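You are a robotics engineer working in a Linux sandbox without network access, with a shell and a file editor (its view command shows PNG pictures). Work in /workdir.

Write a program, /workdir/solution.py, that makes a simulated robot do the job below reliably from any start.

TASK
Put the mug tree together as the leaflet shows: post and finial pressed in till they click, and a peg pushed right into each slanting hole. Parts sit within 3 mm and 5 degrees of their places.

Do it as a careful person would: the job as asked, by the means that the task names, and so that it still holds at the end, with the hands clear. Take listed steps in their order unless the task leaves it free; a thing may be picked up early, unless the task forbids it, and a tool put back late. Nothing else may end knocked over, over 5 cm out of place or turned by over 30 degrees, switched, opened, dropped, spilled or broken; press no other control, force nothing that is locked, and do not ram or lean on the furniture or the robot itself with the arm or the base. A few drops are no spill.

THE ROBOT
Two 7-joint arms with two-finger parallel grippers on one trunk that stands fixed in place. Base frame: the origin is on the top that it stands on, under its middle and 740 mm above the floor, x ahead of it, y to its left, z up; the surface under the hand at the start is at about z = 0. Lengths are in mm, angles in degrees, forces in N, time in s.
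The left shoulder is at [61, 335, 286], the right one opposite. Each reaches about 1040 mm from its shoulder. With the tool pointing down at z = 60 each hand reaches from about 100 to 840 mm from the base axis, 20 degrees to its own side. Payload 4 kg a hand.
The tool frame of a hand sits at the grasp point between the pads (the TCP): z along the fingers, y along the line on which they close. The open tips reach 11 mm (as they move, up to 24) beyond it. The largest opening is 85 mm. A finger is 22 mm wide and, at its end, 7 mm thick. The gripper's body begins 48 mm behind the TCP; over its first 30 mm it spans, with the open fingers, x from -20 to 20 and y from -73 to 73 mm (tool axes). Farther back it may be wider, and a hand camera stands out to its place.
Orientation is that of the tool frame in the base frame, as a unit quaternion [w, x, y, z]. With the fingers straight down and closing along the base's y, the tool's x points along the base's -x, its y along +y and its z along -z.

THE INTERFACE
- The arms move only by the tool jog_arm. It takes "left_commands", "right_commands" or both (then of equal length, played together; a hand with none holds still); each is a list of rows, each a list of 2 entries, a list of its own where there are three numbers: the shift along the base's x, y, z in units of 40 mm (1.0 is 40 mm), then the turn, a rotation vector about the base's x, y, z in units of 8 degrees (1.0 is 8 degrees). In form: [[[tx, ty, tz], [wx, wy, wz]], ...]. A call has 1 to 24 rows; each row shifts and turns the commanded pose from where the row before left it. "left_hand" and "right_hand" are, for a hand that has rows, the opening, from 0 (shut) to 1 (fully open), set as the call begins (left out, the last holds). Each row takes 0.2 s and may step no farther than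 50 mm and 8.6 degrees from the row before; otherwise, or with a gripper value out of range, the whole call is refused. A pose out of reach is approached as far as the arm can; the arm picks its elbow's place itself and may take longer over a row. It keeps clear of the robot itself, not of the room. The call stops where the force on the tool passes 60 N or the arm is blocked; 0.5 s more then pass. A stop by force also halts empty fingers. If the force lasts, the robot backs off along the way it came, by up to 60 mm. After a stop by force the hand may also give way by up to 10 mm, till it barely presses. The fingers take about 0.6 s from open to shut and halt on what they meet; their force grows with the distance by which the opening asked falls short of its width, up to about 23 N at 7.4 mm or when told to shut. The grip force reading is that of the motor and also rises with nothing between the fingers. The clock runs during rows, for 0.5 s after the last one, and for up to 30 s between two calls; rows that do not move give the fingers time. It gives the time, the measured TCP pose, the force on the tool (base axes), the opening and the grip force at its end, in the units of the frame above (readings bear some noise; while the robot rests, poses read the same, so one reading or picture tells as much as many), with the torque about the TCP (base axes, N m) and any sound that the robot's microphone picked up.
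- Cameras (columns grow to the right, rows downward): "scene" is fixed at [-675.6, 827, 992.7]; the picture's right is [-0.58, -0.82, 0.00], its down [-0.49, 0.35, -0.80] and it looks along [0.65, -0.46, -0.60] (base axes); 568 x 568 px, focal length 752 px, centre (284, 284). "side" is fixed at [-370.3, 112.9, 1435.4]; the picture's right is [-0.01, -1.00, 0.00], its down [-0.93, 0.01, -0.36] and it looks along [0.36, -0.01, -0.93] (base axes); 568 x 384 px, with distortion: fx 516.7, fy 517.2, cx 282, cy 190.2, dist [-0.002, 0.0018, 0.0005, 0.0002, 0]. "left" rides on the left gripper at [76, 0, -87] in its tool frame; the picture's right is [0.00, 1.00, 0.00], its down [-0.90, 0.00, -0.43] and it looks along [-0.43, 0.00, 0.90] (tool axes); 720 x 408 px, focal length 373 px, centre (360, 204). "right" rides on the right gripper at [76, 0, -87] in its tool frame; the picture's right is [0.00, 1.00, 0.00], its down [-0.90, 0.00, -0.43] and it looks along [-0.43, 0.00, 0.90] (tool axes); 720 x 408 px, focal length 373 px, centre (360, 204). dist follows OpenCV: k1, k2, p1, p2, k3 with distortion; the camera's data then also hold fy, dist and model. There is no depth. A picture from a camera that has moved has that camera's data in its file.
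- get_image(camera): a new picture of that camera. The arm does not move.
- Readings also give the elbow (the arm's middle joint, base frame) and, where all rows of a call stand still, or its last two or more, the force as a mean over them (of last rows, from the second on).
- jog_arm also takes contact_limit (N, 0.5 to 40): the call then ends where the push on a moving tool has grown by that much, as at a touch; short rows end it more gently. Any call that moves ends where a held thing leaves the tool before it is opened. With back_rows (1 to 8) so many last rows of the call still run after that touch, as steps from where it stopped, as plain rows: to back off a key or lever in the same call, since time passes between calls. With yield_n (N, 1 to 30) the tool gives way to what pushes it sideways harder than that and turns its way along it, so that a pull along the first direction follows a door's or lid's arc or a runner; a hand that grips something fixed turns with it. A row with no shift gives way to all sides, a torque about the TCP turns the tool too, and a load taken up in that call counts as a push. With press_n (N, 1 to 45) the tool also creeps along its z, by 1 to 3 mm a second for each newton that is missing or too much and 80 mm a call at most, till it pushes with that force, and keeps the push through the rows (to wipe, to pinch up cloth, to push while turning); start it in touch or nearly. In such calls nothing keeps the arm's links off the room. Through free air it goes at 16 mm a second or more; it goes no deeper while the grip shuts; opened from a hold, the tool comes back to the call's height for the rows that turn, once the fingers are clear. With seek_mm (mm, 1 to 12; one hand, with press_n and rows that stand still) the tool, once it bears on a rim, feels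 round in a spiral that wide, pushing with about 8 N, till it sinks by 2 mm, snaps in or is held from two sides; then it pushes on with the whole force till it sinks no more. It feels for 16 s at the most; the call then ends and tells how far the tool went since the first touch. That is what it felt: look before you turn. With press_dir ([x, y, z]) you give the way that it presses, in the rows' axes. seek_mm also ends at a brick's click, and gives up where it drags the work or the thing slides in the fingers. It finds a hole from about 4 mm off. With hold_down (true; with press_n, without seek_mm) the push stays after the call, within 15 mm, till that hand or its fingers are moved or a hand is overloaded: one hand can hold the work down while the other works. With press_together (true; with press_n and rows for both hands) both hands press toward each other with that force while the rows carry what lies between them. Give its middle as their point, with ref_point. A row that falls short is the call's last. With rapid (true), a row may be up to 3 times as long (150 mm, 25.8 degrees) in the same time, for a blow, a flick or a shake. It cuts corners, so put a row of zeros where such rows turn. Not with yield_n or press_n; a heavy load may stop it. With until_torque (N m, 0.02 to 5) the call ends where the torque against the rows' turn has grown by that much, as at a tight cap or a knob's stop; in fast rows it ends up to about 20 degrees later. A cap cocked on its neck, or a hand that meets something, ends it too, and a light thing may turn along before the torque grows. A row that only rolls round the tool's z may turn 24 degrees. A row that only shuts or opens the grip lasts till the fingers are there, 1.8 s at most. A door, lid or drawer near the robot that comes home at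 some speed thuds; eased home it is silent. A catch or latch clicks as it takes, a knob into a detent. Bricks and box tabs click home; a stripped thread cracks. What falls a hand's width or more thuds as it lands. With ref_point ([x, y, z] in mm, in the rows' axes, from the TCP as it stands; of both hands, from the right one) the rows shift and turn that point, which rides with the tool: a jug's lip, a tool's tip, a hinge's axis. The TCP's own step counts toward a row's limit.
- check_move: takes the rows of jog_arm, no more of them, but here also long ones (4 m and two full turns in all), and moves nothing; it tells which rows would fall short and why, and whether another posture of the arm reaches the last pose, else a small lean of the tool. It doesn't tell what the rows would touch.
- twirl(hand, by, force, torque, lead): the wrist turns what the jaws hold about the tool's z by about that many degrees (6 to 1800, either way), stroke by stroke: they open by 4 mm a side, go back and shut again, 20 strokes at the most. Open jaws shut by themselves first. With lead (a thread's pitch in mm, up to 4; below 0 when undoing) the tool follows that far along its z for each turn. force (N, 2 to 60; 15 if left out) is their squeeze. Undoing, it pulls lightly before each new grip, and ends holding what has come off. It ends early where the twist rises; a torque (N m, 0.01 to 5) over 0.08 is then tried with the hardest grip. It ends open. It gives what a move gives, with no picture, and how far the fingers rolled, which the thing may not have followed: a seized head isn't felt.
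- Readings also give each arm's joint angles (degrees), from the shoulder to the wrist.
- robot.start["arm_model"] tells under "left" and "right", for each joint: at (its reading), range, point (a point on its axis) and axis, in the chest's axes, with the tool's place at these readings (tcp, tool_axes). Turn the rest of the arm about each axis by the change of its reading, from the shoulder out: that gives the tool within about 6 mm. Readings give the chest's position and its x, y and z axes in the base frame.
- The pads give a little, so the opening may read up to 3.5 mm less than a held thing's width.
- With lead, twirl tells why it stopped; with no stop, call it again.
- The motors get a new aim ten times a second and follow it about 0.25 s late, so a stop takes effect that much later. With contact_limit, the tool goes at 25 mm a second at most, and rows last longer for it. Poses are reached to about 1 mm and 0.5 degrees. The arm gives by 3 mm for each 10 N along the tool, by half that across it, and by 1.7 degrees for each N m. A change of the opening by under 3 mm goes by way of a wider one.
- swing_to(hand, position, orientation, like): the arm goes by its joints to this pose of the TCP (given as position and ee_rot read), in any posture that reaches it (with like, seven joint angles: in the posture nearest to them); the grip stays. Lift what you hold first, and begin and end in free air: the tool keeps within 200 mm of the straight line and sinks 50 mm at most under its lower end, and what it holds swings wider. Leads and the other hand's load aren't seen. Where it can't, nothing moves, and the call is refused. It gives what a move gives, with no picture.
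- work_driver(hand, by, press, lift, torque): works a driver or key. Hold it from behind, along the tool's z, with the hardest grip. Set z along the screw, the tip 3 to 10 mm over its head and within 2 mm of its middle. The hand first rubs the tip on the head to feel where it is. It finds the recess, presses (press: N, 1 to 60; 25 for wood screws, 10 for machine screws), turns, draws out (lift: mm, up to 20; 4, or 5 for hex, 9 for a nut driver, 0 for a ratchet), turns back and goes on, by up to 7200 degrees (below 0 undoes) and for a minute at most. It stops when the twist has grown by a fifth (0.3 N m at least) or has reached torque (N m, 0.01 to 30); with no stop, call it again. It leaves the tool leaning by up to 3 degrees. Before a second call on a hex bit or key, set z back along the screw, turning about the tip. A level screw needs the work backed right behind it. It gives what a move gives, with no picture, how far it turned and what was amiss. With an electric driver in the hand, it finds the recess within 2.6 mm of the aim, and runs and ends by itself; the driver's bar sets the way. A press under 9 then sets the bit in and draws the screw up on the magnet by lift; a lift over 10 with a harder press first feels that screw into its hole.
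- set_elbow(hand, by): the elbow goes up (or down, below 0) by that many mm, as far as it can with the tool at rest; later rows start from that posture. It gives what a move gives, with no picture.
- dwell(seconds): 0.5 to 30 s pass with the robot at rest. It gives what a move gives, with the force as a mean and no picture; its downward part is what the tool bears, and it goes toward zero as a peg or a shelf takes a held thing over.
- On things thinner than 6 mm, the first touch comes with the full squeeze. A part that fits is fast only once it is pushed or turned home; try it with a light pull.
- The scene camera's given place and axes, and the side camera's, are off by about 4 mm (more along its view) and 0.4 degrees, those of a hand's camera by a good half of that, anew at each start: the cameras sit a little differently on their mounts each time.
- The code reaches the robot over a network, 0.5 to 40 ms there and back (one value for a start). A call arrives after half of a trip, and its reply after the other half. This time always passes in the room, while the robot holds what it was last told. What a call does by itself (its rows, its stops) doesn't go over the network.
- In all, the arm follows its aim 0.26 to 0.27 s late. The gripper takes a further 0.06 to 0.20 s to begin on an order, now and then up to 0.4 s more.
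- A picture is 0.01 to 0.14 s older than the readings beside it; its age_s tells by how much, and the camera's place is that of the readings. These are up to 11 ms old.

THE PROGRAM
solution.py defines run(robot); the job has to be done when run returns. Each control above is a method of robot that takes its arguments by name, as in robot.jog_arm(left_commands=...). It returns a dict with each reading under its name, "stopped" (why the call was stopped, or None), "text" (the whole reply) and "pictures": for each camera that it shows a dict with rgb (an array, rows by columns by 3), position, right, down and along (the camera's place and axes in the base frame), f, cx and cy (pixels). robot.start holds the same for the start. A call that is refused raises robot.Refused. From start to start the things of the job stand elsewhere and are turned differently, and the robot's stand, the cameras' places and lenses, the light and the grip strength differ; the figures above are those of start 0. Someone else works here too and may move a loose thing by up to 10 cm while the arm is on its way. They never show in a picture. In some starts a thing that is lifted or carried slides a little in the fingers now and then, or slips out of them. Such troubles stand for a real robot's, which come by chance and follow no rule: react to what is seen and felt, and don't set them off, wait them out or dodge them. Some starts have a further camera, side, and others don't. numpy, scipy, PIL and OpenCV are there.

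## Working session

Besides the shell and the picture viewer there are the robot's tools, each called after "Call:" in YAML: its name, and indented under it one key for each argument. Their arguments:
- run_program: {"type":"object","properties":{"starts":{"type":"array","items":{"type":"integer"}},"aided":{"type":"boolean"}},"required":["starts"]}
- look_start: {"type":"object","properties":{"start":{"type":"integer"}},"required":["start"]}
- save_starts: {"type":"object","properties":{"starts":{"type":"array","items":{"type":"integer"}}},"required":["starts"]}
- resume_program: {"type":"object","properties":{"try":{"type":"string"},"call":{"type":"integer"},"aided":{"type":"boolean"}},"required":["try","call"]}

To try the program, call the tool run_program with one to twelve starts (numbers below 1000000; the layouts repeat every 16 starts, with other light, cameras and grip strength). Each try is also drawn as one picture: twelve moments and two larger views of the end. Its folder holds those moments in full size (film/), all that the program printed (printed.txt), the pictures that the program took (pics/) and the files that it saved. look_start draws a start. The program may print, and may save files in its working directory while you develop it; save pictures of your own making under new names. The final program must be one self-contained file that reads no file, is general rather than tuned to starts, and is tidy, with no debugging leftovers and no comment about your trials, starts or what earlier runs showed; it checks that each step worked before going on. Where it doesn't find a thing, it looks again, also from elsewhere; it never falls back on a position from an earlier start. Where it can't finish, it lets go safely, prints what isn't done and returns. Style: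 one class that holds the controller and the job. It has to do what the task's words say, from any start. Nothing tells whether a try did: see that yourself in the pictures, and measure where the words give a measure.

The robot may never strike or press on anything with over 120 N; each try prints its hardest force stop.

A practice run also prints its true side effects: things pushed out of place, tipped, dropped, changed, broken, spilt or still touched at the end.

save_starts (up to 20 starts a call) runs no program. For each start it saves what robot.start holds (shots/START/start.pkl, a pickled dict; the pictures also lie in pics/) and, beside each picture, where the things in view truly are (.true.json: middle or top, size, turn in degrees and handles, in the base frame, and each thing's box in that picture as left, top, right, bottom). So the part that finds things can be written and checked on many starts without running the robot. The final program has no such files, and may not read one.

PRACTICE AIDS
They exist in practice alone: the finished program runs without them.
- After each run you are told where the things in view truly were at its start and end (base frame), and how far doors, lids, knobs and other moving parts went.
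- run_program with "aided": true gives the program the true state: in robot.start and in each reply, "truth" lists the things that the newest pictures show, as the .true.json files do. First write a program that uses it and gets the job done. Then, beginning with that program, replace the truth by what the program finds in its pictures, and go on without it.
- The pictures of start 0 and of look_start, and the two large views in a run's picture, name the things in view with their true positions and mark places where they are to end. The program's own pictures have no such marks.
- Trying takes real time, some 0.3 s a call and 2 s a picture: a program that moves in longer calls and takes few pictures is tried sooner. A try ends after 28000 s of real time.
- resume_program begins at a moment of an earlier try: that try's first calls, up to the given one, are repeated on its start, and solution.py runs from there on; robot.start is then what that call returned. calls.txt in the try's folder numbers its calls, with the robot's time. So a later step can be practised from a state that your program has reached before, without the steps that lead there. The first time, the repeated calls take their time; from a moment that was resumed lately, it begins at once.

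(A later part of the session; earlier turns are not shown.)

Call:
run_program:
  starts: [30002,107,114,31000,31001,31003,31005,31006,31008,31009,31010,31011]

```text
start 30002: the program ran to its end; ended at 697 s after 422 calls; force stops 0; side effects: none; picture: runs/055_start30002/film.png
truly, at the start (base frame, mm): mug tree foot middle [172.0, 40.0, 11.0], turned -71.0 degrees; maple peg middle [158.0, 284.0, 45.0], turned -98.0 degrees; maple peg middle [150.0, 230.0, 45.0], turned -98.0 degrees; maple peg middle [212.0, 276.0, 45.0], turned -98.0 degrees; maple peg middle [205.0, 223.0, 45.0], turned -98.0 degrees; maple peg middle [267.0, 268.0, 45.0], turned -98.0 degrees; maple peg middle [259.0, 215.0, 45.0], turned -98.0 degrees; mug tree post middle [269.0, -228.0, 120.0], turned -71.0 degrees; maple finial middle [33.0, -187.0, 32.0], turned -64.0 degrees; leaflet middle [447.0, 570.0, 133.0], turned -90.0 degrees; leaflet middle [491.0, 38.0, 133.0], turned -79.0 degrees; yellow pen blank middle [255.0, 420.0, 40.0], turned -90.0 degrees; end bushing middle [207.0, 420.0, 27.0], turned -90.0 degrees; left peg board middle [183.0, 720.0, 20.0], turned -90.0 degrees; dowel board middle [208.0, 249.0, 9.0], turned -98.0 degrees; right peg board middle [183.0, 420.0, 20.0], turned -90.0 degrees
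truly, at the end (base frame, mm): mug tree foot middle [175.0, 42.0, 11.0], turned -109.0 degrees; maple peg middle [136.0, 23.0, 219.0], turned -64.0 degrees; maple peg middle [213.0, 60.0, 219.0], turned 133.0 degrees; maple peg middle [140.0, 66.0, 165.0], turned -110.0 degrees; maple peg middle [178.0, 84.0, 111.0], turned -93.0 degrees; maple peg middle [209.0, 17.0, 165.0], turned 97.0 degrees; maple peg middle [171.0, -1.0, 111.0], turned 12.0 degrees; mug tree post middle [175.0, 42.0, 126.0], turned -95.0 degrees; maple finial middle [175.0, 42.0, 260.0], turned -24.0 degrees; yellow pen blank middle [255.0, 420.0, 40.0], turned -90.0 degrees; leaflet middle [447.0, 570.0, 133.0], turned -90.0 degrees; end bushing middle [207.0, 420.0, 27.0], turned -90.0 degrees; black spacer middle [159.0, 420.0, 25.0], turned -90.0 degrees; nylon washer middle [111.0, 420.0, 29.0], turned -90.0 degrees; right peg board middle [183.0, 420.0, 20.0], turned -90.0 degrees
The mug tree is put together.

start 107: the program ran to its end; ended at 639 s after 397 calls; force stops 0; side effects: none; picture: runs/055_start107/film.png
truly, at the start (base frame, mm): mug tree foot middle [144.0, 45.0, 11.0], turned 95.0 degrees; maple peg middle [42.0, 227.0, 45.0], turned -83.0 degrees; maple peg middle [48.0, 174.0, 45.0], turned -83.0 degrees; maple peg middle [96.0, 234.0, 45.0], turned -83.0 degrees; maple peg middle [103.0, 180.0, 45.0], turned -83.0 degrees; maple peg middle [151.0, 240.0, 45.0], turned -83.0 degrees; maple peg middle [157.0, 186.0, 45.0], turned -83.0 degrees; mug tree post middle [278.0, -48.0, 120.0], turned 140.0 degrees; maple finial middle [59.0, -107.0, 32.0], turned -87.0 degrees; leaflet middle [472.0, 75.0, 133.0], turned -84.0 degrees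; leaflet middle [447.0, 570.0, 133.0], turned -90.0 degrees; purple pen blank middle [255.0, 720.0, 44.0], turned -90.0 degrees; yellow pen blank middle [255.0, 420.0, 40.0], turned -90.0 degrees; dowel board middle [99.0, 207.0, 9.0], turned -83.0 degrees; post board middle [104.0, -104.0, 9.0], turned -87.0 degrees; end bushing middle [207.0, 420.0, 27.0], turned -90.0 degrees
truly, at the end (base frame, mm): mug tree foot middle [144.0, 43.0, 11.0], turned 95.0 degrees; maple peg middle [147.0, 0.0, 219.0], turned 94.0 degrees; maple peg middle [105.0, 61.0, 111.0], turned -98.0 degrees; maple peg middle [140.0, 86.0, 219.0], turned -133.0 degrees; maple peg middle [109.0, 18.0, 165.0], turned -55.0 degrees; maple peg middle [179.0, 67.0, 165.0], turned 141.0 degrees; maple peg middle [183.0, 25.0, 111.0], turned 64.0 degrees; mug tree post middle [144.0, 43.0, 126.0], turned 155.0 degrees; maple finial middle [144.0, 43.0, 260.0], turned -67.0 degrees; leaflet middle [447.0, 570.0, 133.0], turned -90.0 degrees; yellow pen blank middle [255.0, 420.0, 40.0], turned -90.0 degrees; end bushing middle [207.0, 420.0, 27.0], turned -90.0 degrees; purple pen blank middle [255.0, 720.0, 44.0], turned -90.0 degrees; black spacer middle [159.0, 420.0, 25.0], turned -90.0 degrees
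The mug tree is put together.

start 114: the program ran to its end; ended at 618 s after 378 calls; force stops 0; side effects: none; picture: runs/055_start114/film.png
truly, at the start (base frame, mm): mug tree foot middle [172.0, 40.0, 11.0], turned -71.0 degrees; maple peg middle [158.0, 284.0, 45.0], turned -98.0 degrees; maple peg middle [150.0, 230.0, 45.0], turned -98.0 degrees; maple peg middle [212.0, 276.0, 45.0], turned -98.0 degrees; maple peg middle [205.0, 223.0, 45.0], turned -98.0 degrees; maple peg middle [267.0, 268.0, 45.0], turned -98.0 degrees; maple peg middle [259.0, 215.0, 45.0], turned -98.0 degrees; mug tree post middle [269.0, -228.0, 120.0], turned -71.0 degrees; maple finial middle [33.0, -187.0, 32.0], turned -64.0 degrees; leaflet middle [447.0, 570.0, 133.0], turned -90.0 degrees; leaflet middle [491.0, 38.0, 133.0], turned -79.0 degrees; yellow pen blank middle [255.0, 420.0, 40.0], turned -90.0 degrees; end bushing middle [207.0, 420.0, 27.0], turned -90.0 degrees; right peg board middle [183.0, 420.0, 20.0], turned -90.0 degrees; black spacer middle [159.0, 420.0, 25.0], turned -90.0 degrees; knurled mandrel nut middle [198.0, 345.0, 8.0], turned -90.0 degrees
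truly, at the end (base frame, mm): mug tree foot middle [174.0, 39.0, 11.0], turned -71.0 degrees; maple peg middle [177.0, -4.0, 219.0], turned 4.0 degrees; maple peg middle [135.0, 57.0, 111.0], turned 23.0 degrees; maple peg middle [170.0, 81.0, 219.0], turned -85.0 degrees; maple peg middle [138.0, 15.0, 165.0], turned -55.0 degrees; maple peg middle [210.0, 62.0, 165.0], turned 166.0 degrees; maple peg middle [213.0, 20.0, 111.0], turned 65.0 degrees; mug tree post middle [174.0, 39.0, 126.0], turned -26.0 degrees; maple finial middle [174.0, 39.0, 260.0], turned -46.0 degrees; yellow pen blank middle [255.0, 420.0, 40.0], turned -90.0 degrees; leaflet middle [447.0, 570.0, 133.0], turned -90.0 degrees; end bushing middle [207.0, 420.0, 27.0], turned -90.0 degrees; black spacer middle [159.0, 420.0, 25.0], turned -90.0 degrees; nylon washer middle [111.0, 420.0, 29.0], turned -90.0 degrees; right peg board middle [183.0, 420.0, 20.0], turned -90.0 degrees
The mug tree is put together.

start 31000: the program ran to its end; ended at 718 s after 444 calls; force stops 0; side effects: none; picture: runs/055_start31000/film.png
truly, at the start (base frame, mm): mug tree foot middle [161.0, 31.0, 11.0], turned 0.0 degrees; maple peg middle [86.0, 206.0, 45.0], turned -79.0 degrees; maple peg middle [96.0, 153.0, 45.0], turned -79.0 degrees; maple peg middle [140.0, 216.0, 45.0], turned -79.0 degrees; maple peg middle [150.0, 163.0, 45.0], turned -79.0 degrees; maple peg middle [194.0, 226.0, 45.0], turned -79.0 degrees; maple peg middle [204.0, 173.0, 45.0], turned -79.0 degrees; mug tree post middle [151.0, -205.0, 120.0], turned -62.0 degrees; maple finial middle [82.0, -226.0, 24.0], turned -148.0 degrees; leaflet middle [438.0, 23.0, 133.0], turned -91.0 degrees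; leaflet middle [447.0, 570.0, 133.0], turned -90.0 degrees; yellow pen blank middle [255.0, 420.0, 40.0], turned -90.0 degrees; end bushing middle [207.0, 420.0, 27.0], turned -90.0 degrees; post board middle [128.0, -130.0, 9.0], turned -90.0 degrees; right peg board middle [183.0, 420.0, 20.0], turned -90.0 degrees; dowel board middle [145.0, 190.0, 9.0], turned -79.0 degrees
truly, at the end (base frame, mm): mug tree foot middle [162.0, 31.0, 11.0], turned 50.0 degrees; maple peg middle [127.0, 8.0, 165.0], turned -56.0 degrees; maple peg middle [200.0, 12.0, 111.0], turned 47.0 degrees; maple peg middle [165.0, -11.0, 219.0], turned 22.0 degrees; maple peg middle [159.0, 74.0, 219.0], turned -134.0 degrees; maple peg middle [198.0, 54.0, 165.0], turned 139.0 degrees; maple peg middle [124.0, 50.0, 111.0], turned 63.0 degrees; mug tree post middle [162.0, 31.0, 126.0], turned -27.0 degrees; maple finial middle [162.0, 31.0, 260.0], turned -129.0 degrees; yellow pen blank middle [255.0, 420.0, 40.0], turned -90.0 degrees; leaflet middle [447.0, 570.0, 133.0], turned -90.0 degrees; end bushing middle [207.0, 420.0, 27.0], turned -90.0 degrees; right peg board middle [183.0, 420.0, 20.0], turned -90.0 degrees
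The mug tree is put together.

start 31001: the program ran to its end; ended at 1048 s after 629 calls; force stops 0; side effects: none; picture: runs/055_start31001/film.png
truly, at the start (base frame, mm): mug tree foot middle [128.0, 35.0, 11.0], turned -91.0 degrees; maple peg middle [12.0, 218.0, 45.0], turned -86.0 degrees; maple peg middle [14.0, 164.0, 45.0], turned -92.0 degrees; maple peg middle [67.0, 220.0, 45.0], turned -83.0 degrees; maple peg middle [69.0, 166.0, 45.0], turned -94.0 degrees; maple peg middle [122.0, 222.0, 45.0], turned -102.0 degrees; maple peg middle [124.0, 168.0, 45.0], turned -89.0 degrees; mug tree post middle [273.0, 66.0, 21.0], turned 2.0 degrees; maple finial middle [-1.0, -151.0, 24.0], turned 111.0 degrees; leaflet middle [391.0, 107.0, 133.0], turned -90.0 degrees; leaflet middle [447.0, 570.0, 133.0], turned -90.0 degrees; post board middle [151.0, -132.0, 9.0], turned -82.0 degrees; right peg board middle [183.0, 420.0, 20.0], turned -90.0 degrees; purple pen blank middle [255.0, 720.0, 44.0], turned -90.0 degrees; dowel board middle [68.0, 193.0, 9.0], turned -88.0 degrees; left peg board middle [183.0, 720.0, 20.0], turned -90.0 degrees
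truly, at the end (base frame, mm): mug tree foot middle [168.0, 42.0, 11.0], turned -99.0 degrees; maple peg middle [207.0, 61.0, 219.0], turned 158.0 degrees; maple peg middle [130.0, 24.0, 219.0], turned -84.0 degrees; maple peg middle [134.0, 68.0, 165.0], turned -110.0 degrees; maple peg middle [164.0, 0.0, 111.0], turned -21.0 degrees; maple peg middle [203.0, 17.0, 165.0], turned 53.0 degrees; maple peg middle [171.0, 85.0, 111.0], turned -101.0 degrees; mug tree post middle [168.0, 42.0, 126.0], turned 86.0 degrees; maple finial middle [168.0, 42.0, 260.0], turned -152.0 degrees; leaflet middle [447.0, 570.0, 133.0], turned -90.0 degrees; yellow pen blank middle [255.0, 420.0, 40.0], turned -90.0 degrees; end bushing middle [207.0, 420.0, 27.0], turned -90.0 degrees; purple pen blank middle [255.0, 720.0, 44.0], turned -90.0 degrees; black spacer middle [159.0, 420.0, 25.0], turned -90.0 degrees
Looking again, since the post has slipped out of the fingers.
Looking again, since the finial is not where it was.
The mug tree is put together.

start 31003: the program ran to its end; ended at 634 s after 387 calls; force stops 0; side effects: none; picture: runs/055_start31003/film.png
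truly, at the start (base frame, mm): mug tree foot middle [144.0, 45.0, 11.0], turned 95.0 degrees; maple peg middle [42.0, 227.0, 45.0], turned -83.0 degrees; maple peg middle [48.0, 174.0, 45.0], turned -83.0 degrees; maple peg middle [96.0, 234.0, 45.0], turned -83.0 degrees; maple peg middle [103.0, 180.0, 45.0], turned -83.0 degrees; maple peg middle [151.0, 240.0, 45.0], turned -83.0 degrees; maple peg middle [157.0, 186.0, 45.0], turned -83.0 degrees; mug tree post middle [278.0, -48.0, 120.0], turned 140.0 degrees; maple finial middle [59.0, -107.0, 32.0], turned -87.0 degrees; leaflet middle [472.0, 75.0, 133.0], turned -84.0 degrees; leaflet middle [447.0, 570.0, 133.0], turned -90.0 degrees; yellow pen blank middle [255.0, 420.0, 40.0], turned -90.0 degrees; end bushing middle [207.0, 420.0, 27.0], turned -90.0 degrees; purple pen blank middle [255.0, 720.0, 44.0], turned -90.0 degrees; right peg board middle [183.0, 420.0, 20.0], turned -90.0 degrees; black spacer middle [159.0, 420.0, 25.0], turned -90.0 degrees
truly, at the end (base frame, mm): mug tree foot middle [143.0, 44.0, 11.0], turned 94.0 degrees; maple peg middle [147.0, 2.0, 219.0], turned 93.0 degrees; maple peg middle [104.0, 63.0, 111.0], turned -98.0 degrees; maple peg middle [138.0, 87.0, 219.0], turned -137.0 degrees; maple peg middle [107.0, 21.0, 165.0], turned -56.0 degrees; maple peg middle [178.0, 69.0, 165.0], turned 141.0 degrees; maple peg middle [182.0, 26.0, 111.0], turned 65.0 degrees; mug tree post middle [143.0, 44.0, 126.0], turned 155.0 degrees; maple finial middle [143.0, 44.0, 260.0], turned -37.0 degrees; leaflet middle [447.0, 570.0, 133.0], turned -90.0 degrees; yellow pen blank middle [255.0, 420.0, 40.0], turned -90.0 degrees; end bushing middle [207.0, 420.0, 27.0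], turned -90.0 degrees; purple pen blank middle [255.0, 720.0, 44.0], turned -90.0 degrees; black spacer middle [159.0, 420.0, 25.0], turned -90.0 degrees
The mug tree is put together.

start 31005: the program ran to its end; ended at 645 s after 402 calls; force stops 0; side effects: none; picture: runs/055_start31005/film.png
truly, at the start (base frame, mm): mug tree foot middle [171.0, 25.0, 11.0], turned 51.0 degrees; maple peg middle [183.0, 283.0, 45.0], turned -111.0 degrees; maple peg middle [164.0, 233.0, 45.0], turned -111.0 degrees; maple peg middle [234.0, 264.0, 45.0], turned -111.0 degrees; maple peg middle [215.0, 213.0, 45.0], turned -111.0 degrees; maple peg middle [286.0, 244.0, 45.0], turned -111.0 degrees; maple peg middle [266.0, 194.0, 45.0], turned -111.0 degrees; mug tree post middle [278.0, -158.0, 120.0], turned -16.0 degrees; maple finial middle [54.0, -138.0, 32.0], turned -97.0 degrees; leaflet middle [447.0, 570.0, 133.0], turned -90.0 degrees; leaflet middle [473.0, 60.0, 133.0], turned -100.0 degrees; purple pen blank middle [255.0, 720.0, 44.0], turned -90.0 degrees; yellow pen blank middle [255.0, 420.0, 40.0], turned -90.0 degrees; dowel board middle [225.0, 238.0, 9.0], turned -111.0 degrees; end bushing middle [207.0, 420.0, 27.0], turned -90.0 degrees; left peg board middle [183.0, 720.0, 20.0], turned -90.0 degrees
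truly, at the end (base frame, mm): mug tree foot middle [172.0, 26.0, 11.0], turned 90.0 degrees; maple peg middle [179.0, -17.0, 220.0], turned 8.0 degrees; maple peg middle [133.0, 42.0, 111.0], turned 26.0 degrees; maple peg middle [165.0, 68.0, 219.0], turned -79.0 degrees; maple peg middle [139.0, -1.0, 165.0], turned -35.0 degrees; maple peg middle [213.0, 12.0, 111.0], turned -34.0 degrees; maple peg middle [206.0, 53.0, 165.0], turned 145.0 degrees; mug tree post middle [172.0, 26.0, 126.0], turned -21.0 degrees; maple finial middle [172.0, 26.0, 260.0], turned -73.0 degrees; leaflet middle [447.0, 570.0, 133.0], turned -90.0 degrees; yellow pen blank middle [255.0, 420.0, 40.0], turned -90.0 degrees; end bushing middle [207.0, 420.0, 27.0], turned -90.0 degrees; black spacer middle [159.0, 420.0, 25.0], turned -90.0 degrees; purple pen blank middle [255.0, 720.0, 44.0], turned -90.0 degrees
The mug tree is put together.

start 31006: the program ran to its end; ended at 866 s after 509 calls; force stops 0; side effects: none; picture: runs/055_start31006/film.png
truly, at the start (base frame, mm): mug tree foot middle [158.0, 12.0, 11.0], turned 73.0 degrees; maple peg middle [136.0, 263.0, 45.0], turned -94.0 degrees; maple peg middle [132.0, 209.0, 45.0], turned -94.0 degrees; maple peg middle [191.0, 259.0, 45.0], turned -94.0 degrees; maple peg middle [187.0, 205.0, 45.0], turned -94.0 degrees; maple peg middle [245.0, 255.0, 45.0], turned -94.0 degrees; maple peg middle [241.0, 201.0, 45.0], turned -94.0 degrees; mug tree post middle [183.0, -170.0, 122.0], turned -93.0 degrees; maple finial middle [103.0, -166.0, 32.0], turned -93.0 degrees; leaflet middle [442.0, 64.0, 133.0], turned -94.0 degrees; leaflet middle [397.0, 570.0, 133.0], turned -90.0 degrees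; yellow pen blank middle [205.0, 420.0, 40.0], turned -90.0 degrees; dowel board middle [189.0, 232.0, 9.0], turned -94.0 degrees; end bushing middle [157.0, 420.0, 27.0], turned -90.0 degrees; post board middle [148.0, -168.0, 9.0], turned -93.0 degrees; knurled mandrel nut middle [148.0, 345.0, 8.0], turned -90.0 degrees
truly, at the end (base frame, mm): mug tree foot middle [159.0, 11.0, 11.0], turned 15.0 degrees; maple peg middle [148.0, 53.0, 219.0], turned -125.0 degrees; maple peg middle [127.0, -18.0, 165.0], turned -32.0 degrees; maple peg middle [190.0, 40.0, 165.0], turned 150.0 degrees; maple peg middle [117.0, 23.0, 111.0], turned 73.0 degrees; maple peg middle [168.0, -30.0, 219.0], turned -148.0 degrees; maple peg middle [200.0, -1.0, 111.0], turned 74.0 degrees; mug tree post middle [159.0, 11.0, 126.0], turned 163.0 degrees; maple finial middle [159.0, 11.0, 260.0], turned -64.0 degrees; leaflet middle [397.0, 570.0, 133.0], turned -90.0 degrees; yellow pen blank middle [205.0, 420.0, 40.0], turned -90.0 degrees; end bushing middle [157.0, 420.0, 27.0], turned -90.0 degrees
Looking again, since the peg has slipped out of the fingers.
The mug tree is put together.

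start 31008: the program ran to its end; ended at 682 s after 431 calls; force stops 0; side effects: none; picture: runs/055_start31008/film.png
truly, at the start (base frame, mm): mug tree foot middle [175.0, 17.0, 11.0], turned 95.0 degrees; maple peg middle [3.0, 221.0, 45.0], turned -81.0 degrees; maple peg middle [11.0, 167.0, 45.0], turned -81.0 degrees; maple peg middle [57.0, 229.0, 45.0], turned -81.0 degrees; maple peg middle [65.0, 176.0, 45.0], turned -81.0 degrees; maple peg middle [111.0, 238.0, 45.0], turned -81.0 degrees; maple peg middle [120.0, 184.0, 45.0], turned -81.0 degrees; mug tree post middle [232.0, -262.0, 120.0], turned 161.0 degrees; maple finial middle [0.0, -144.0, 24.0], turned -46.0 degrees; leaflet middle [447.0, 570.0, 133.0], turned -90.0 degrees; leaflet middle [427.0, -17.0, 133.0], turned -83.0 degrees; purple pen blank middle [255.0, 720.0, 44.0], turned -90.0 degrees; right peg board middle [183.0, 420.0, 20.0], turned -90.0 degrees; post board middle [128.0, -130.0, 9.0], turned -90.0 degrees
truly, at the end (base frame, mm): mug tree foot middle [177.0, 20.0, 11.0], turned 46.0 degrees; maple peg middle [179.0, -23.0, 219.0], turned 95.0 degrees; maple peg middle [213.0, 43.0, 165.0], turned 123.0 degrees; maple peg middle [174.0, 62.0, 219.0], turned -136.0 degrees; maple peg middle [141.0, -3.0, 165.0], turned -59.0 degrees; maple peg middle [139.0, 40.0, 111.0], turned -77.0 degrees; maple peg middle [215.0, 1.0, 111.0], turned 79.0 degrees; mug tree post middle [177.0, 20.0, 126.0], turned 153.0 degrees; maple finial middle [177.0, 20.0, 260.0], turned 1.0 degrees; leaflet middle [447.0, 570.0, 133.0], turned -90.0 degrees; yellow pen blank middle [255.0, 420.0, 40.0], turned -90.0 degrees; end bushing middle [207.0, 420.0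, 27.0], turned -90.0 degrees; black spacer middle [159.0, 420.0, 25.0], turned -90.0 degrees; purple pen blank middle [255.0, 720.0, 44.0], turned -90.0 degrees; right peg board middle [183.0, 420.0, 20.0], turned -90.0 degrees
The mug tree is put together.

start 31009: the program ran to its end; ended at 665 s after 396 calls; force stops 0; side effects: none; picture: runs/055_start31009/film.png
truly, at the start (base frame, mm): mug tree foot middle [238.0, 18.0, 11.0], turned 88.0 degrees; maple peg middle [-2.0, 160.0, 45.0], turned -80.0 degrees; maple peg middle [7.0, 107.0, 45.0], turned -80.0 degrees; maple peg middle [52.0, 170.0, 45.0], turned -80.0 degrees; maple peg middle [61.0, 117.0, 45.0], turned -80.0 degrees; maple peg middle [106.0, 179.0, 45.0], turned -80.0 degrees; maple peg middle [115.0, 126.0, 45.0], turned -80.0 degrees; mug tree post middle [249.0, -107.0, 120.0], turned 127.0 degrees; maple finial middle [17.0, -127.0, 32.0], turned -86.0 degrees; leaflet middle [447.0, 570.0, 133.0], turned -90.0 degrees; leaflet middle [446.0, -40.0, 133.0], turned -84.0 degrees; yellow pen blank middle [255.0, 420.0, 40.0], turned -90.0 degrees; end bushing middle [207.0, 420.0, 27.0], turned -90.0 degrees; right peg board middle [183.0, 420.0, 20.0], turned -90.0 degrees; knurled mandrel nut middle [198.0, 345.0, 8.0], turned -90.0 degrees; black spacer middle [159.0, 420.0, 25.0], turned -90.0 degrees
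truly, at the end (base frame, mm): mug tree foot middle [240.0, 19.0, 11.0], turned 88.0 degrees; maple peg middle [233.0, -23.0, 219.0], turned -26.0 degrees; maple peg middle [200.0, 4.0, 165.0], turned -69.0 degrees; maple peg middle [206.0, 46.0, 111.0], turned 34.0 degrees; maple peg middle [273.0, -7.0, 111.0], turned 51.0 degrees; maple peg middle [280.0, 34.0, 165.0], turned -112.0 degrees; maple peg middle [246.0, 62.0, 219.0], turned -146.0 degrees; mug tree post middle [240.0, 19.0, 126.0], turned 141.0 degrees; maple finial middle [240.0, 19.0, 260.0], turned -19.0 degrees; leaflet middle [447.0, 570.0, 133.0], turned -90.0 degrees; yellow pen blank middle [255.0, 420.0, 40.0], turned -90.0 degrees; end bushing middle [207.0, 420.0, 27.0], turned -90.0 degrees; black spacer middle [159.0, 420.0, 25.0], turned -90.0 degrees; purple pen blank middle [255.0, 720.0, 44.0], turned -90.0 degrees; right peg board middle [183.0, 420.0, 20.0], turned -90.0 degrees
The mug tree is put together.

start 31010: the program ran to its end; ended at 678 s after 403 calls; force stops 0; side effects: none; picture: runs/055_start31010/film.png
truly, at the start (base frame, mm): mug tree foot middle [172.0, 40.0, 11.0], turned -71.0 degrees; maple peg middle [158.0, 284.0, 45.0], turned -98.0 degrees; maple peg middle [150.0, 230.0, 45.0], turned -98.0 degrees; maple peg middle [212.0, 276.0, 45.0], turned -98.0 degrees; maple peg middle [205.0, 223.0, 45.0], turned -98.0 degrees; maple peg middle [267.0, 268.0, 45.0], turned -98.0 degrees; maple peg middle [259.0, 215.0, 45.0], turned -98.0 degrees; mug tree post middle [269.0, -228.0, 120.0], turned -71.0 degrees; maple finial middle [33.0, -187.0, 32.0], turned -64.0 degrees; leaflet middle [491.0, 38.0, 133.0], turned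 -79.0 degrees; leaflet middle [447.0, 570.0, 133.0], turned -90.0 degrees; yellow pen blank middle [255.0, 420.0, 40.0], turned -90.0 degrees; end bushing middle [207.0, 420.0, 27.0], turned -90.0 degrees; dowel board middle [208.0, 249.0, 9.0], turned -98.0 degrees; right peg board middle [183.0, 420.0, 20.0], turned -90.0 degrees; black spacer middle [159.0, 420.0, 25.0], turned -90.0 degrees
truly, at the end (base frame, mm): mug tree foot middle [173.0, 39.0, 11.0], turned -71.0 degrees; maple peg middle [179.0, -3.0, 220.0], turned 8.0 degrees; maple peg middle [134.0, 56.0, 111.0], turned 26.0 degrees; maple peg middle [167.0, 82.0, 219.0], turned -80.0 degrees; maple peg middle [140.0, 13.0, 165.0], turned -51.0 degrees; maple peg middle [207.0, 65.0, 165.0], turned 171.0 degrees; maple peg middle [213.0, 23.0, 111.0], turned 68.0 degrees; mug tree post middle [173.0, 39.0, 126.0], turned -22.0 degrees; maple finial middle [173.0, 39.0, 260.0], turned -42.0 degrees; yellow pen blank middle [255.0, 420.0, 40.0], turned -90.0 degrees; leaflet middle [447.0, 570.0, 133.0], turned -90.0 degrees; end bushing middle [207.0, 420.0, 27.0], turned -90.0 degrees; black spacer middle [159.0, 420.0, 25.0], turned -90.0 degrees; purple pen blank middle [255.0, 720.0, 44.0], turned -90.0 degrees; right peg board middle [183.0, 420.0, 20.0], turned -90.0 degrees
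The mug tree is put together.

start 31011: the program ran to its end; ended at 660 s after 396 calls; force stops 0; side effects: none; picture: runs/055_start31011/film.png
truly, at the start (base frame, mm): mug tree foot middle [202.0, 56.0, 11.0], turned 14.0 degrees; maple peg middle [179.0, 243.0, 45.0], turned -84.0 degrees; maple peg middle [184.0, 189.0, 45.0], turned -84.0 degrees; maple peg middle [234.0, 249.0, 45.0], turned -84.0 degrees; maple peg middle [239.0, 195.0, 45.0], turned -84.0 degrees; maple peg middle [288.0, 254.0, 45.0], turned -84.0 degrees; maple peg middle [294.0, 201.0, 45.0], turned -84.0 degrees; mug tree post middle [350.0, 48.0, 20.0], turned 175.0 degrees; maple finial middle [124.0, -179.0, 32.0], turned -68.0 degrees; leaflet middle [471.0, 119.0, 133.0], turned -96.0 degrees; leaflet middle [447.0, 570.0, 133.0], turned -90.0 degrees; yellow pen blank middle [255.0, 420.0, 40.0], turned -90.0 degrees; post board middle [165.0, -163.0, 9.0], turned -68.0 degrees; dowel board middle [236.0, 222.0, 9.0], turned -84.0 degrees; end bushing middle [207.0, 420.0, 27.0], turned -90.0 degrees; knurled mandrel nut middle [198.0, 345.0, 8.0], turned -90.0 degrees
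truly, at the end (base frame, mm): mug tree foot middle [205.0, 56.0, 11.0], turned 13.0 degrees; maple peg middle [167.0, 35.0, 219.0], turned -78.0 degrees; maple peg middle [242.0, 77.0, 219.0], turned 119.0 degrees; maple peg middle [168.0, 78.0, 165.0], turned -78.0 degrees; maple peg middle [241.0, 34.0, 165.0], turned 42.0 degrees; maple peg middle [203.0, 13.0, 111.0], turned 15.0 degrees; maple peg middle [206.0, 99.0, 111.0], turned -43.0 degrees; mug tree post middle [205.0, 56.0, 126.0], turned -91.0 degrees; maple finial middle [205.0, 56.0, 260.0], turned -56.0 degrees; leaflet middle [447.0, 570.0, 133.0], turned -90.0 degrees; yellow pen blank middle [255.0, 420.0, 40.0], turned -90.0 degrees; end bushing middle [207.0, 420.0, 27.0], turned -90.0 degrees; purple pen blank middle [255.0, 720.0, 44.0], turned -90.0 degrees
The mug tree is put together.
```

```bash
cd /workdir && cp final_v13.py solution.py && wc solution.py && python3 -c "import ast;ast.parse(open('solution.py').read())" && grep -n "open(\|log(\|print(" solution.py | head -30
```

```text
 1513 10491 87480 solution.py
615:        tint = np.log(smooth[..., ::2] / smooth[..., 1:2])
876:        along_rows = [step ** 4 for step in steps if abs(np.log(abs(step) / 76)) > 0.2 and abs(step) < 114]
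1501:                print(f'Looking again, since {failure}.')
1507:                print(f'Could not clear away, since {failure}.')
1509:        print(f"Not done: {', '.join(missing)}." if missing else 'The mug tree is put together.')
```

```bash
cd /workdir && sed -n 1,420p solution.py
```

```text
"""Puts the mug tree together: the post, three pairs of pegs and the finial, in the leaflet's order.

The hand cameras map the table and find each part by its outline. One hand takes a part and offers it to its hole
while the other hand's camera watches from the side; after each step the program looks at how the part sits.
Lengths are in mm and angles in degrees; poses are 4 x 4 matrices, and balls are rows of x, y, z and radius.
"""
import itertools
from collections import Counter
from contextlib import suppress
from functools import partial

import cv2
import numpy as np
from scipy import ndimage
from scipy.sparse.csgraph import shortest_path
from scipy.spatial.distance import cdist
from scipy.spatial.transform import Rotation

HANDS = ('left', 'right')
OUTWARD = dict(left=1, right=-1)
X, Y, Z = np.eye(3)
BACK, LIFT = 55.0, 70.0  # how far the fingers draw back from a grasp, and lift what they have taken
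FAR, NEAR, ENTRY = 30.0, 5.0, 9.0  # a part's two halts before its hole, and a peg's halt inside it
CELL = 5.0  # the mesh of the table's map
CELLS = np.stack(np.meshgrid(np.arange(-100, 750, CELL), np.arange(-1150, 1150, CELL), 0, indexing='ij'), 3)[:, :, 0]
CAMERA_AT = np.array([76.0, 0.0, -87.0])
CAMERA_AXES = Rotation.from_matrix([[0, -0.9028, -0.43], [1, 0, 0], [0, -0.43, 0.9028]]).as_matrix()


def unit(v):
    v = np.asarray(v, float)
    return v / np.maximum(np.linalg.norm(v, axis=-1, keepdims=True), 1e-12)


def turn(axis, degrees):
    return Rotation.from_rotvec(unit(axis) * np.radians(degrees)).as_matrix()


def bearing(azimuth, elevation=0.0):
    a, e = np.radians(azimuth), np.radians(elevation)
    return np.array([np.cos(a) * np.cos(e), np.sin(a) * np.cos(e), np.sin(e)])


def pose(at, z=Z, x=None):
    """A 4 x 4 pose at a point, with its z as given and its x as near to x as can be."""
    z = unit(z)
    x = np.asarray(x if x is not None else X if abs(z[0]) < 0.9 else Y, float)
    x = unit(x - z * (x @ z))
    return rigid(np.column_stack([x, np.cross(z, x), z]), at)


def rigid(rotation=np.eye(3), at=(0, 0, 0)):
    out = np.eye(4)
    out[:3, :3], out[:3, 3] = rotation, at
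    return out


def shifted(frame, by):
    return rigid(at=by) @ frame


def carry(frames, points):
    """Points (or balls: x, y, z, radius) of a frame, in the frame that it is given in."""
    points = np.asarray(points, float)
    moved = points[..., :3] @ np.swapaxes(frames[..., :3, :3], -1, -2)
    moved = moved + (frames[..., None, :3, 3] if frames.ndim > 2 else frames[:3, 3])
    if points.shape[-1] == 3:
        return moved
    return np.concatenate([moved, np.broadcast_to(points[..., 3:], moved.shape[:-1] + (1,))], -1)


def gap(a, b):
    """The shift (mm) and the rotation vector (degrees) that lead from pose a to pose b."""
    return b[:3, 3] - a[:3, 3], Rotation.from_matrix(b[:3, :3] @ a[:3, :3].T).as_rotvec(degrees=True)


def rod(a, b, radius):
    count = int(np.linalg.norm(np.subtract(b, a)) / (0.8 * radius)) + 2
    return np.column_stack([np.linspace(a, b, count), np.full(count, radius)])


def block(frame, low, high):
    """A box as the planes (outward normal, offset) that bound it."""
    normals = np.vstack([frame[:3, :3].T, -frame[:3, :3].T])
    return np.column_stack([normals, normals @ frame[:3, 3] + np.concatenate([high, np.negative(low)])])


def tip_reach(opening):
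    return 24.0 - 13.0 * (opening / 85.0) ** 2


def hand_balls(opening):
    """Balls that cover the gripper, its cameras and the wrist, in the tool's frame."""
    half, tip = opening / 2, tip_reach(opening)
    finger = [(x, half + y, tip - back, r) for x in (-7, 0, 7)
              for y, back, r in ((3.5, 4, 4), (3.8, 12, 4.5), (4.5, 21, 5), (6, 31, 6.5))]
    finger += [(0, half + 9, tip - 48, 16), (0, half / 2 + 31, tip / 2 - 56, 18),
               (0, 46 + half / 4, -80, 19), (0, 20, -70, 22), (-42, 10, -98, 25), (58, 22, -152, 27)]
    finger = np.array(finger, float)
    body = [(81, 0, -98, 24), (50, 0, -112, 14)] + [(0, 0, z, 43) for z in range(-120, -260, -33)]
    return np.vstack([finger, finger * (1, -1, 1, 1), body])


def nudge(by):
    """Small changes of pose, each a shift (mm) and a rotation vector (degrees)."""
    out = np.tile(np.eye(4), by.shape[:-1] + (1, 1))
    out[..., :3, :3], out[..., :3, 3] = Rotation.from_rotvec(by[..., 3:], degrees=True).as_matrix(), by[..., :3]
    return out


def spun(frame, angles):
    """A pose turned about its own z by each of the angles."""
    return frame @ nudge(np.outer(angles, np.eye(6)[5]))


def backed(tools):
    return tools @ rigid(at=-BACK * Z)


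def grasp(height, lean):
    """The tool's pose in the frame of a part, which it takes from above at a height, leaning toward the part's x."""
    return rigid(turn(X, 180) @ turn(Y, -lean), height * Z)


def pinch(height, lean, width, depth):
    """Such a grasp with the ends of the fingers alone, which reach only by a depth past the part's axis."""
    corner = np.array([-7 * np.sign(lean * (90 - abs(lean))), 0, tip_reach(width) - 4])
    return shifted(grasp(height, lean), np.sign(lean) * (4 - depth) * X) @ rigid(at=-corner)


def viewpoint(eye, target, up):
    """The tool pose whose camera sees the target from the eye, in the upper middle of its picture."""
    camera = pose(eye, target - eye, np.cross(target - eye, up)) @ rigid(turn(X, -8))
    return camera @ np.linalg.inv(rigid(CAMERA_AXES, CAMERA_AT))


def ramp(value, zero, one):
    return np.clip((value - zero) / (one - zero), 0, 1)


def girth(shape, heights):
    return np.interp(heights, *shape['profile'], left=-1, right=-1)


def turned(name, wood, profile):
    """A part off the lathe, from the (height, radius) corners of its profile; its z runs up from its lower end."""
    corners = np.array([(profile[0][0], 0), *profile, (profile[-1][0], 0)], float)
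    rings = np.vstack([np.column_stack([np.linspace(a, b, count), np.tile(unit(b - a), (count, 1))])
                       for a, b in zip(corners, corners[1:]) for count in [int(np.linalg.norm(b - a) / 1.5) + 2]])
    height, radius, rise, spread = rings.T[..., None, None]
    spokes = np.array([bearing(angle) for angle in range(0, 361, 6)])
    length = corners[-1, 0]
    shape = dict(name=name, wood=wood, profile=corners[1:-1].T, length=length, rims=np.zeros((0, 9)),
                 skin=np.concatenate([radius * spokes + height * Z, rise * spokes - spread * Z], 2))
    heights = np.arange(4, length - 3, max(6, length / 25))
    radii = np.minimum(girth(shape, heights), np.minimum(heights, length - heights) + 3).clip(0, 22)
    disc = [(*(ring * spoke + 11 * Z), 12) for ring in (35, 55) for spoke in spokes[1::2] if ring < corners[1, 1]]
    return dict(shape, balls=np.vstack([np.column_stack([heights[:, None] * Z, radii]), *disc]))


def graspable(shape, height, width, leans, places, best_lean):
    """The shape with the ways to take it (grasp, width, cost): at a height as it stands, at some places as it lies."""
    lying = [(pinch(at, lean, across, depth), across,
              k / 2 + abs(abs(lean) - best_lean) / 50 + (lean < 0) / 2 + 18 / depth - 2)
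             for k, (at, across) in enumerate(places) for depth in (min(0.425 * across, 13), min(0.275 * across, 8.5))
             for lean in [*range(35, 120, 10), *range(-65, -150, -10)]]
    return dict(shape, standing=[(grasp(height, lean), width, 0.1 * k) for k, lean in enumerate(leans)],
                lying=sorted(lying, key=lambda way: way[2]))


def drilled(shape, holes, radius):
    """The shape with the rims of holes (poses at their mouths): points, tangents and the surface's normals."""
    rims = [shape['rims']]
    for hole in holes:
        points = carry(hole, [radius * bearing(angle) for angle in range(0, 360, 10)])
        normals = np.tile(Z, (len(points), 1))
        if hole[2, 2] < 0.99:
            for _ in range(4):
                points += hole[:3, 2] * (BARREL - np.hypot(*points[:, :2].T))[:, None]
            normals = unit(points * (1, 1, 0))
        rims.append(np.hstack([points, unit(np.roll(points, 1, 0) - np.roll(points, -1, 0)), normals]))
    return dict(shape, rims=np.vstack(rims))


def outline(shape, eye):
    """The points of a shape's outline as seen from the eye, the ways that lead off the wood, and which are rims."""
    skin = shape['skin']
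    facing = (skin[..., 3:] * (eye - skin[..., :3])).sum(2)
    found = []
    for a, b in ((np.s_[1:], np.s_[:-1]), (np.s_[:, 1:], np.s_[:, :-1])):
        cut = facing[a] * facing[b] < 0
        share = facing[a][cut] / (facing[a][cut] - facing[b][cut])
        found.append(skin[a][cut] + share[:, None] * (skin[b][cut] - skin[a][cut]))
    edge, rims = np.vstack(found), shape['rims']
    rims = rims[(unit(eye - rims[:, :3]) * rims[:, 6:]).sum(1) > 0.3]
    rims = np.hstack([rims[:, :3], np.cross(rims[:, 3:6], unit(eye - rims[:, :3]))])
    steps = np.geomspace(1.5, 260, 70)
    kept = []
    for points, ahead in ((edge, np.append(steps, -steps)), (rims, steps)):
        ray = points[:, None, :3] + unit(eye - points[:, None, :3]) * ahead[:, None]
        kept.append(points[~(np.hypot(ray[..., 0], ray[..., 1]) < girth(shape, ray[..., 2]) - 0.2).any(1)])
    return np.vstack(kept), np.repeat([False, True], [len(points) for points in kept])


def body(shape, frame, pivot, doubt):
    """A shape at a pose that may be off by a doubt: shifts (mm) along and turns (degrees) about the pivot's axes."""
    return dict(shape=shape, frame=frame, pivot=pivot, doubt=np.array(doubt, float))


def displaced(part, by):
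    pivot = part['pivot'] @ nudge(by)
    return dict(part, pivot=pivot, frame=pivot @ np.linalg.inv(part['pivot']) @ part['frame'])


# The kit, as heights above the table in the finished tree or above a part's lower end.
LEAFLET_HEIGHT, LEAFLET_LEAN, VERGE_HEIGHT = 270.0, 27.0, 230.0
BARREL, SLANT, TOP = 19.0, 35.0, 246.0
# A peg hangs loosely in its hole, by the least angle on an edge between two facets of its tenon and by the most on a
# facet. While the tree is touched, the pegs in it creep from edge to facet. A peg's x points to one of its facets.
FACET, EDGE_SAG, MOST_LEAN = 30.0, 3.4, 4.45
FOOT_PROFILE = [(0, 62), (3, 66), (11.7, 66), (15.1, 63.5), (16.8, 59.5), (22, 22)]
STEM_PROFILE = [(22.01, 21), (27, 22), (33, 18), (44, 13.7), (56, 13.7), (71, 17), (75, 19), (109.5, 19), (116, 14.4),
                (120, 14.4), (126, 19), (163.5, 19), (170, 14.4), (174, 14.4), (181, 19), (217, 19), (223.6, 14.6),
                (TOP, 13.5)]
FOOT = turned('foot', 'cherry', FOOT_PROFILE)
TRUNK = turned('tree', 'cherry', FOOT_PROFILE + STEM_PROFILE)
POST = turned('post', 'cherry', [(0, 8.5), (1, 9.7), (16, 9.7)] + [(z - 6, radius) for z, radius in STEM_PROFILE])
PEG = turned('peg', 'maple', [(0, 3.8), (1, 4.75), (22, 4.75), (29, 6.5), (70, 6.5), (75, 5.5), (80, 8), (85, 8),
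                              (89, 3.5)])
FINIAL = turned('finial', 'maple', [(0, 3.9), (1, 4.85), (10, 4.85), (10.01, 12.5), (13, 12.5), (17, 8.7), (24, 14),
                                    (36, 14), (47, 1.5)])
POST = graspable(POST, 198, 38, (15, 0, 30, 45), [(138, 38), (86, 38)], 70)
PEG = graspable(PEG, 76, 16, (30, 45, 15), [(82, 16), (62, 13), (35, 13), (12, 9.5)], 45)
FINIAL = graspable(FINIAL, 44, 28, (30, 15, 45, 0), [(30, 28)], 50)

# The leaflet's steps in their order: the part, its hole's mouth in the tree, and the hole's depth and radius.
STEPS = {'post': dict(shape=POST, hole=rigid(at=22 * Z), depth=16.0, radius=10.0)}
STEPS.update({
    f'{level} peg {1 + side}': dict(
        shape=PEG, hole=pose(BARREL * bearing(angle) + (97.4 + 54 * k) * Z, bearing(angle, SLANT), Z),
        depth=17.4, radius=4.9)
    for k, level in enumerate(('lower', 'middle', 'upper')) for side, angle in enumerate((60 * k, 60 * k + 180))})
STEPS['finial'] = dict(shape=FINIAL, hole=rigid(at=TOP * Z), depth=10.0, radius=4.9)
PEG_STEPS = [step for step in STEPS if STEPS[step]['shape'] is PEG]


class MugTree:
    """Drives both arms and does the job. A step that cannot be done raises a RuntimeError, and is tried afresh."""

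    def __init__(self, robot):
        self.robot, self.now = robot, robot.start
        self.random = np.random.default_rng(1)
        self.arms = {hand: self.read_arm(hand) for hand in HANDS}
        self.aim = {hand: self.tool(hand) for hand in HANDS}
        self.trail = {hand: self.joints(hand) for hand in HANDS}
        self.mount = {hand: np.eye(4) for hand in HANDS}
        self.balls = {'mast': np.vstack([rod((0, 0, 110), (-260, 0, 1000), 28), [(0, 0, z, 57) for z in (8, 26, 44)]])}
        self.solids = {'table': np.array([[0, 0, 1.0, 0]]), 'plate': block(np.eye(4), (-115, -27, 88), (77, 27, 111)),
                       'behind the mast': block(pose(110 * Z, (-260, 0, 890)), (-2000, -20, -500), (0, 20, 2000))}
        self.heard, self.table_tint, self.relief, self.leaflets = '', {}, None, None
        self.bare, self.paper, self.boards = np.zeros((3, *CELLS.shape[:2]), bool)
        self.tree, self.done, self.loose, self.held, self.missed = None, set(), {}, {}, []
        self.bounds, self.board_turn = np.zeros(3), 0.0
        self.mount_doubt = np.diag(np.tile([1.5, 1.5, 3.5, 0.2, 0.2, 0.2], 2) ** 2)

    # ---------------------------------------------------------------- kinematics

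    def read_arm(self, hand):
        """The arm's model, restated for all joints at zero."""
        model = self.robot.start['arm_model'][hand]
        chest = rigid(np.transpose(self.now['chest axes']), self.now['chest position'])
        tool = rigid(Rotation.from_matrix(np.transpose(model['tool_axes'])).as_matrix(), model['tcp'])
        arm = dict(points=carry(chest, model['point']), axes=unit(model['axis']) @ chest[:3, :3].T, tool=chest @ tool)
        tool, points, axes = self.forward(arm, -np.array([model['at']]))
        return dict(points=points[0], axes=axes[0], tool=tool[0], limits=np.array(model['range']))

    @staticmethod
    def forward(arm, joints):
        """Tool poses, joint points and joint axes for rows of joint angles."""
        link, points, axes = np.tile(np.eye(4), (len(joints), 1, 1)), [], []
        for point, axis, angle in zip(arm['points'], arm['axes'], np.radians(joints).T):
            points.append(link[:, :3, :3] @ point + link[:, :3, 3])
            axes.append(link[:, :3, :3] @ axis)
            link[:, :3, :3] = link[:, :3, :3] @ Rotation.from_rotvec(angle[:, None] * axis).as_matrix()
            link[:, :3, 3] = points[-1] - link[:, :3, :3] @ point
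        return link @ arm['tool'], np.stack(points, 1), np.stack(axes, 1)

    def converge(self, hand, joints, goals, steps=5):
        """The nearest joint angles that reach the goals, and which of them do."""
        joints = np.array(joints, float)
        for _ in range(steps):
            tool, points, axes = self.forward(self.arms[hand], joints)
            twist = Rotation.from_matrix(goals[..., :3, :3] @ tool[:, :3, :3].transpose(0, 2, 1)).as_rotvec()
            error = np.hstack([(goals[..., :3, 3] - tool[:, :3, 3]) / 300, twist])
            jac = np.concatenate([np.cross(axes, tool[:, None, :3, 3] - points) / 300, axes], 2)
            gain = np.linalg.solve(jac.transpose(0, 2, 1) @ jac + 1e-3 * np.eye(6), error[..., None])
            joints += np.degrees(jac @ gain)[..., 0]
        return joints, np.linalg.norm(error, axis=1) < 0.004

    def slack(self, hand, joints):
        """Degrees to spare before the arm would begin to swing its elbow or fall short."""
        limits = self.arms[hand]['limits']
        low, high = limits[:, 0] + (14, 12, 14, 16, 14, 10, 14), limits[:, 1] - (14, 12, 14, 3, 14, 10, 14)
        return np.minimum(joints - low, high - joints).min(-1)

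    def postures(self, hand, goals):
        """Joint angles for tool poses, over the elbow's swivel and the shoulder's and wrist's two ways."""
        arm = self.arms[hand]
        heights = arm['points'][:, 2]
        upper, fore, length = heights[3] - heights[1], heights[5] - heights[3], arm['tool'][2, 3] - heights[5]
        signs = np.sign(arm['axes'].sum(1))
        span = goals[:, :3, 3] - length * goals[:, :3, 2] - np.append(arm['points'][0, :2], heights[1])
        reach = np.linalg.norm(span, axis=1)
        swivels = np.radians([-75, -50, -25, 0, 25, 50, 75])
        index = np.flatnonzero((reach > 245) & (reach < upper + fore - 4))
        if not len(index):
            return index, np.zeros((0, 7))
        index, swivel = np.repeat(index, len(swivels)), np.tile(swivels, len(index))[:, None]
        along, reach = unit(span[index]), reach[index, None]
        side = unit(np.cross(along, Z))
        lift = np.arccos((upper ** 2 + reach ** 2 - fore ** 2) / (2 * upper * reach))
        first = np.cos(lift) * along + np.sin(lift) * (np.cos(swivel) * np.cross(side, along) + np.sin(swivel) * side)
        second = unit(span[index] - upper * first)
        hinge = signs[3] * unit(np.cross(first, second))
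        shoulder, elbow = (np.stack([np.cross(hinge, link), hinge, link], 2) for link in (first, second))
        wrist = elbow.transpose(0, 2, 1) @ goals[index, :3, :3] @ arm['tool'][:3, :3].T

        def euler(m, way):
            return np.column_stack([np.arctan2(way * m[:, 1, 2], way * m[:, 0, 2]),
                                    way * np.arccos(np.clip(m[:, 2, 2], -1, 1)),
                                    np.arctan2(way * m[:, 2, 1], -way * m[:, 2, 0])])

        bend = signs[3] * np.arccos((first * second).sum(1))
        joints = np.degrees(np.vstack([np.column_stack([euler(shoulder, a), bend, euler(wrist, b)])
                                       for a in (1, -1) for b in (1, -1)])) * signs
        keep = self.slack(hand, joints) > -3
        index, joints = np.tile(index, 4)[keep], joints[keep]
        if len(index):
            joints, keep = self.converge(hand, joints, goals[index], 4)
            keep &= self.slack(hand, joints) > 0
            index, joints = index[keep], joints[keep]
        return index, joints

    # ---------------------------------------------------------------- clearance

    def tool(self, hand):
        w, x, y, z = self.now[hand + '_ee_rot']
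        return rigid(Rotation.from_quat([x, y, z, w]).as_matrix(), self.now[hand + '_position'])

    def joints(self, hand):
        return np.array(self.now[hand + '_joint angles'], float)

    def opening(self, hand):
        return self.now[hand + '_opening']

    def link_balls(self, hand, joints):
        """Tool poses, and balls that cover the arm from above its shoulder to its wrist."""
        tool, points, _ = self.forward(self.arms[hand], joints)
        radii = [56, 52, 50, 50, 50, 52, 56, 66, 52, 46, 46, 46, 48, 58]
        centres = np.concatenate([np.linspace(points[:, 1], points[:, 3], 9, axis=1)[:, 1:],
                                  np.linspace(points[:, 3], points[:, 5], 7, axis=1)[:, 1:]], 1)
        return tool, np.concatenate([centres, np.tile(radii, (len(joints), 1))[..., None]], 2)

    def stand_balls(self, hand):
        x, y, top = self.arms[hand]['points'][0, :2].tolist() + [self.arms[hand]['points'][1, 2]]
        return np.vstack([rod((x, y, 0), (x, y, 170), 50), [(x - 20, y, 40, 48), (x, y, 220, 58), (x, y, top, 70)]])

    def elbow_room(self, hand):
        """Balls over an arm's shoulder that the other arm has to leave free if this one is to move about."""
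        shoulder = self.arms[hand]['points'][1]
        return rod(shoulder, shoulder + 350 * Z, 90)

    def riders(self, hand):
        """Balls that cover the hand and what it carries, in the tool's frame."""
        part = self.held.get(hand)
        load = [carry(np.linalg.inv(part['grasp']), part['shape']['balls'])] if part else []
        return np.vstack([hand_balls(self.opening(hand)), *load])

    def arm_balls(self, hand, empty=False):
        links = self.link_balls(hand, self.joints(hand)[None])[1][0]
        own = hand_balls(self.opening(hand)) if empty else self.riders(hand)
        return np.vstack([links, carry(self.tool(hand), own)])

    @staticmethod
    def other(hand):
        return HANDS[hand == 'left']

    def room(self, balls, fixed, skip=()):
        """The least distance of each row of balls from the fixed balls and the known things."""
        fixed = np.vstack([fixed] + [b for name, b in self.balls.items() if name not in skip])
        flat = balls.reshape(-1, 4)
        near = np.concatenate([(cdist(part[:, :3], fixed[:, :3]) - fixed[:, 3]).min(1)
                               for part in np.array_split(flat, len(flat) // 4000 + 1)])
        for name, planes in self.solids.items():
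            if name not in skip:
                near = np.minimum(near, (flat[:, :3] @ planes[:, :3].T - planes[:, 3]).max(1))
        if self.relief is not None:
            above = np.maximum(flat[:, 2] - LEAFLET_HEIGHT - 2 * CELL, 0)
            cells = (flat[:, :3] - above[:, None] * Z - CELLS[0, 0]) / CELL
            beside = ndimage.map_coordinates(self.relief, cells.T, order=1, mode='nearest')
            near = np.minimum(near, np.hypot(beside, above))
        return (near - flat[:, 3]).reshape(balls.shape[:-1]).min(-1)

    def hand_room(self, hand, tools, own, skip=(), partner=None):
        """Room round balls that ride on the tool; partner stands for the other arm, if not as it is now."""
        partner = self.arm_balls(self.other(hand)) if partner is None else partner
        return self.room(carry(tools, own), np.vstack([partner] + [self.stand_balls(h) for h in HANDS]), skip)

    def link_room(self, hand, joints, own, partner=None):
        """Room round the arm's links, and between the upper arm and what rides on the tool."""
        other = self.other(hand)
        partner = self.arm_balls(other) if partner is None else partner
        tool, links = self.link_balls(hand, joints)
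        rider = carry(tool, own[own[:, 3] > 8])
        apart = np.linalg.norm(rider[:, :, None, :3] - links[:, None, :6, :3], axis=3)
        apart = (apart - rider[:, :, None, 3] - links[:, None, :6, 3]).min((1, 2))
        return np.minimum(apart, self.room(links, np.vstack([partner, self.stand_balls(other)])))

    def best_postures(self, hand, tracks, own, partner=None):
        """For tracks (rows of tool poses that follow each other by jogs): the best first posture and its cost."""
```

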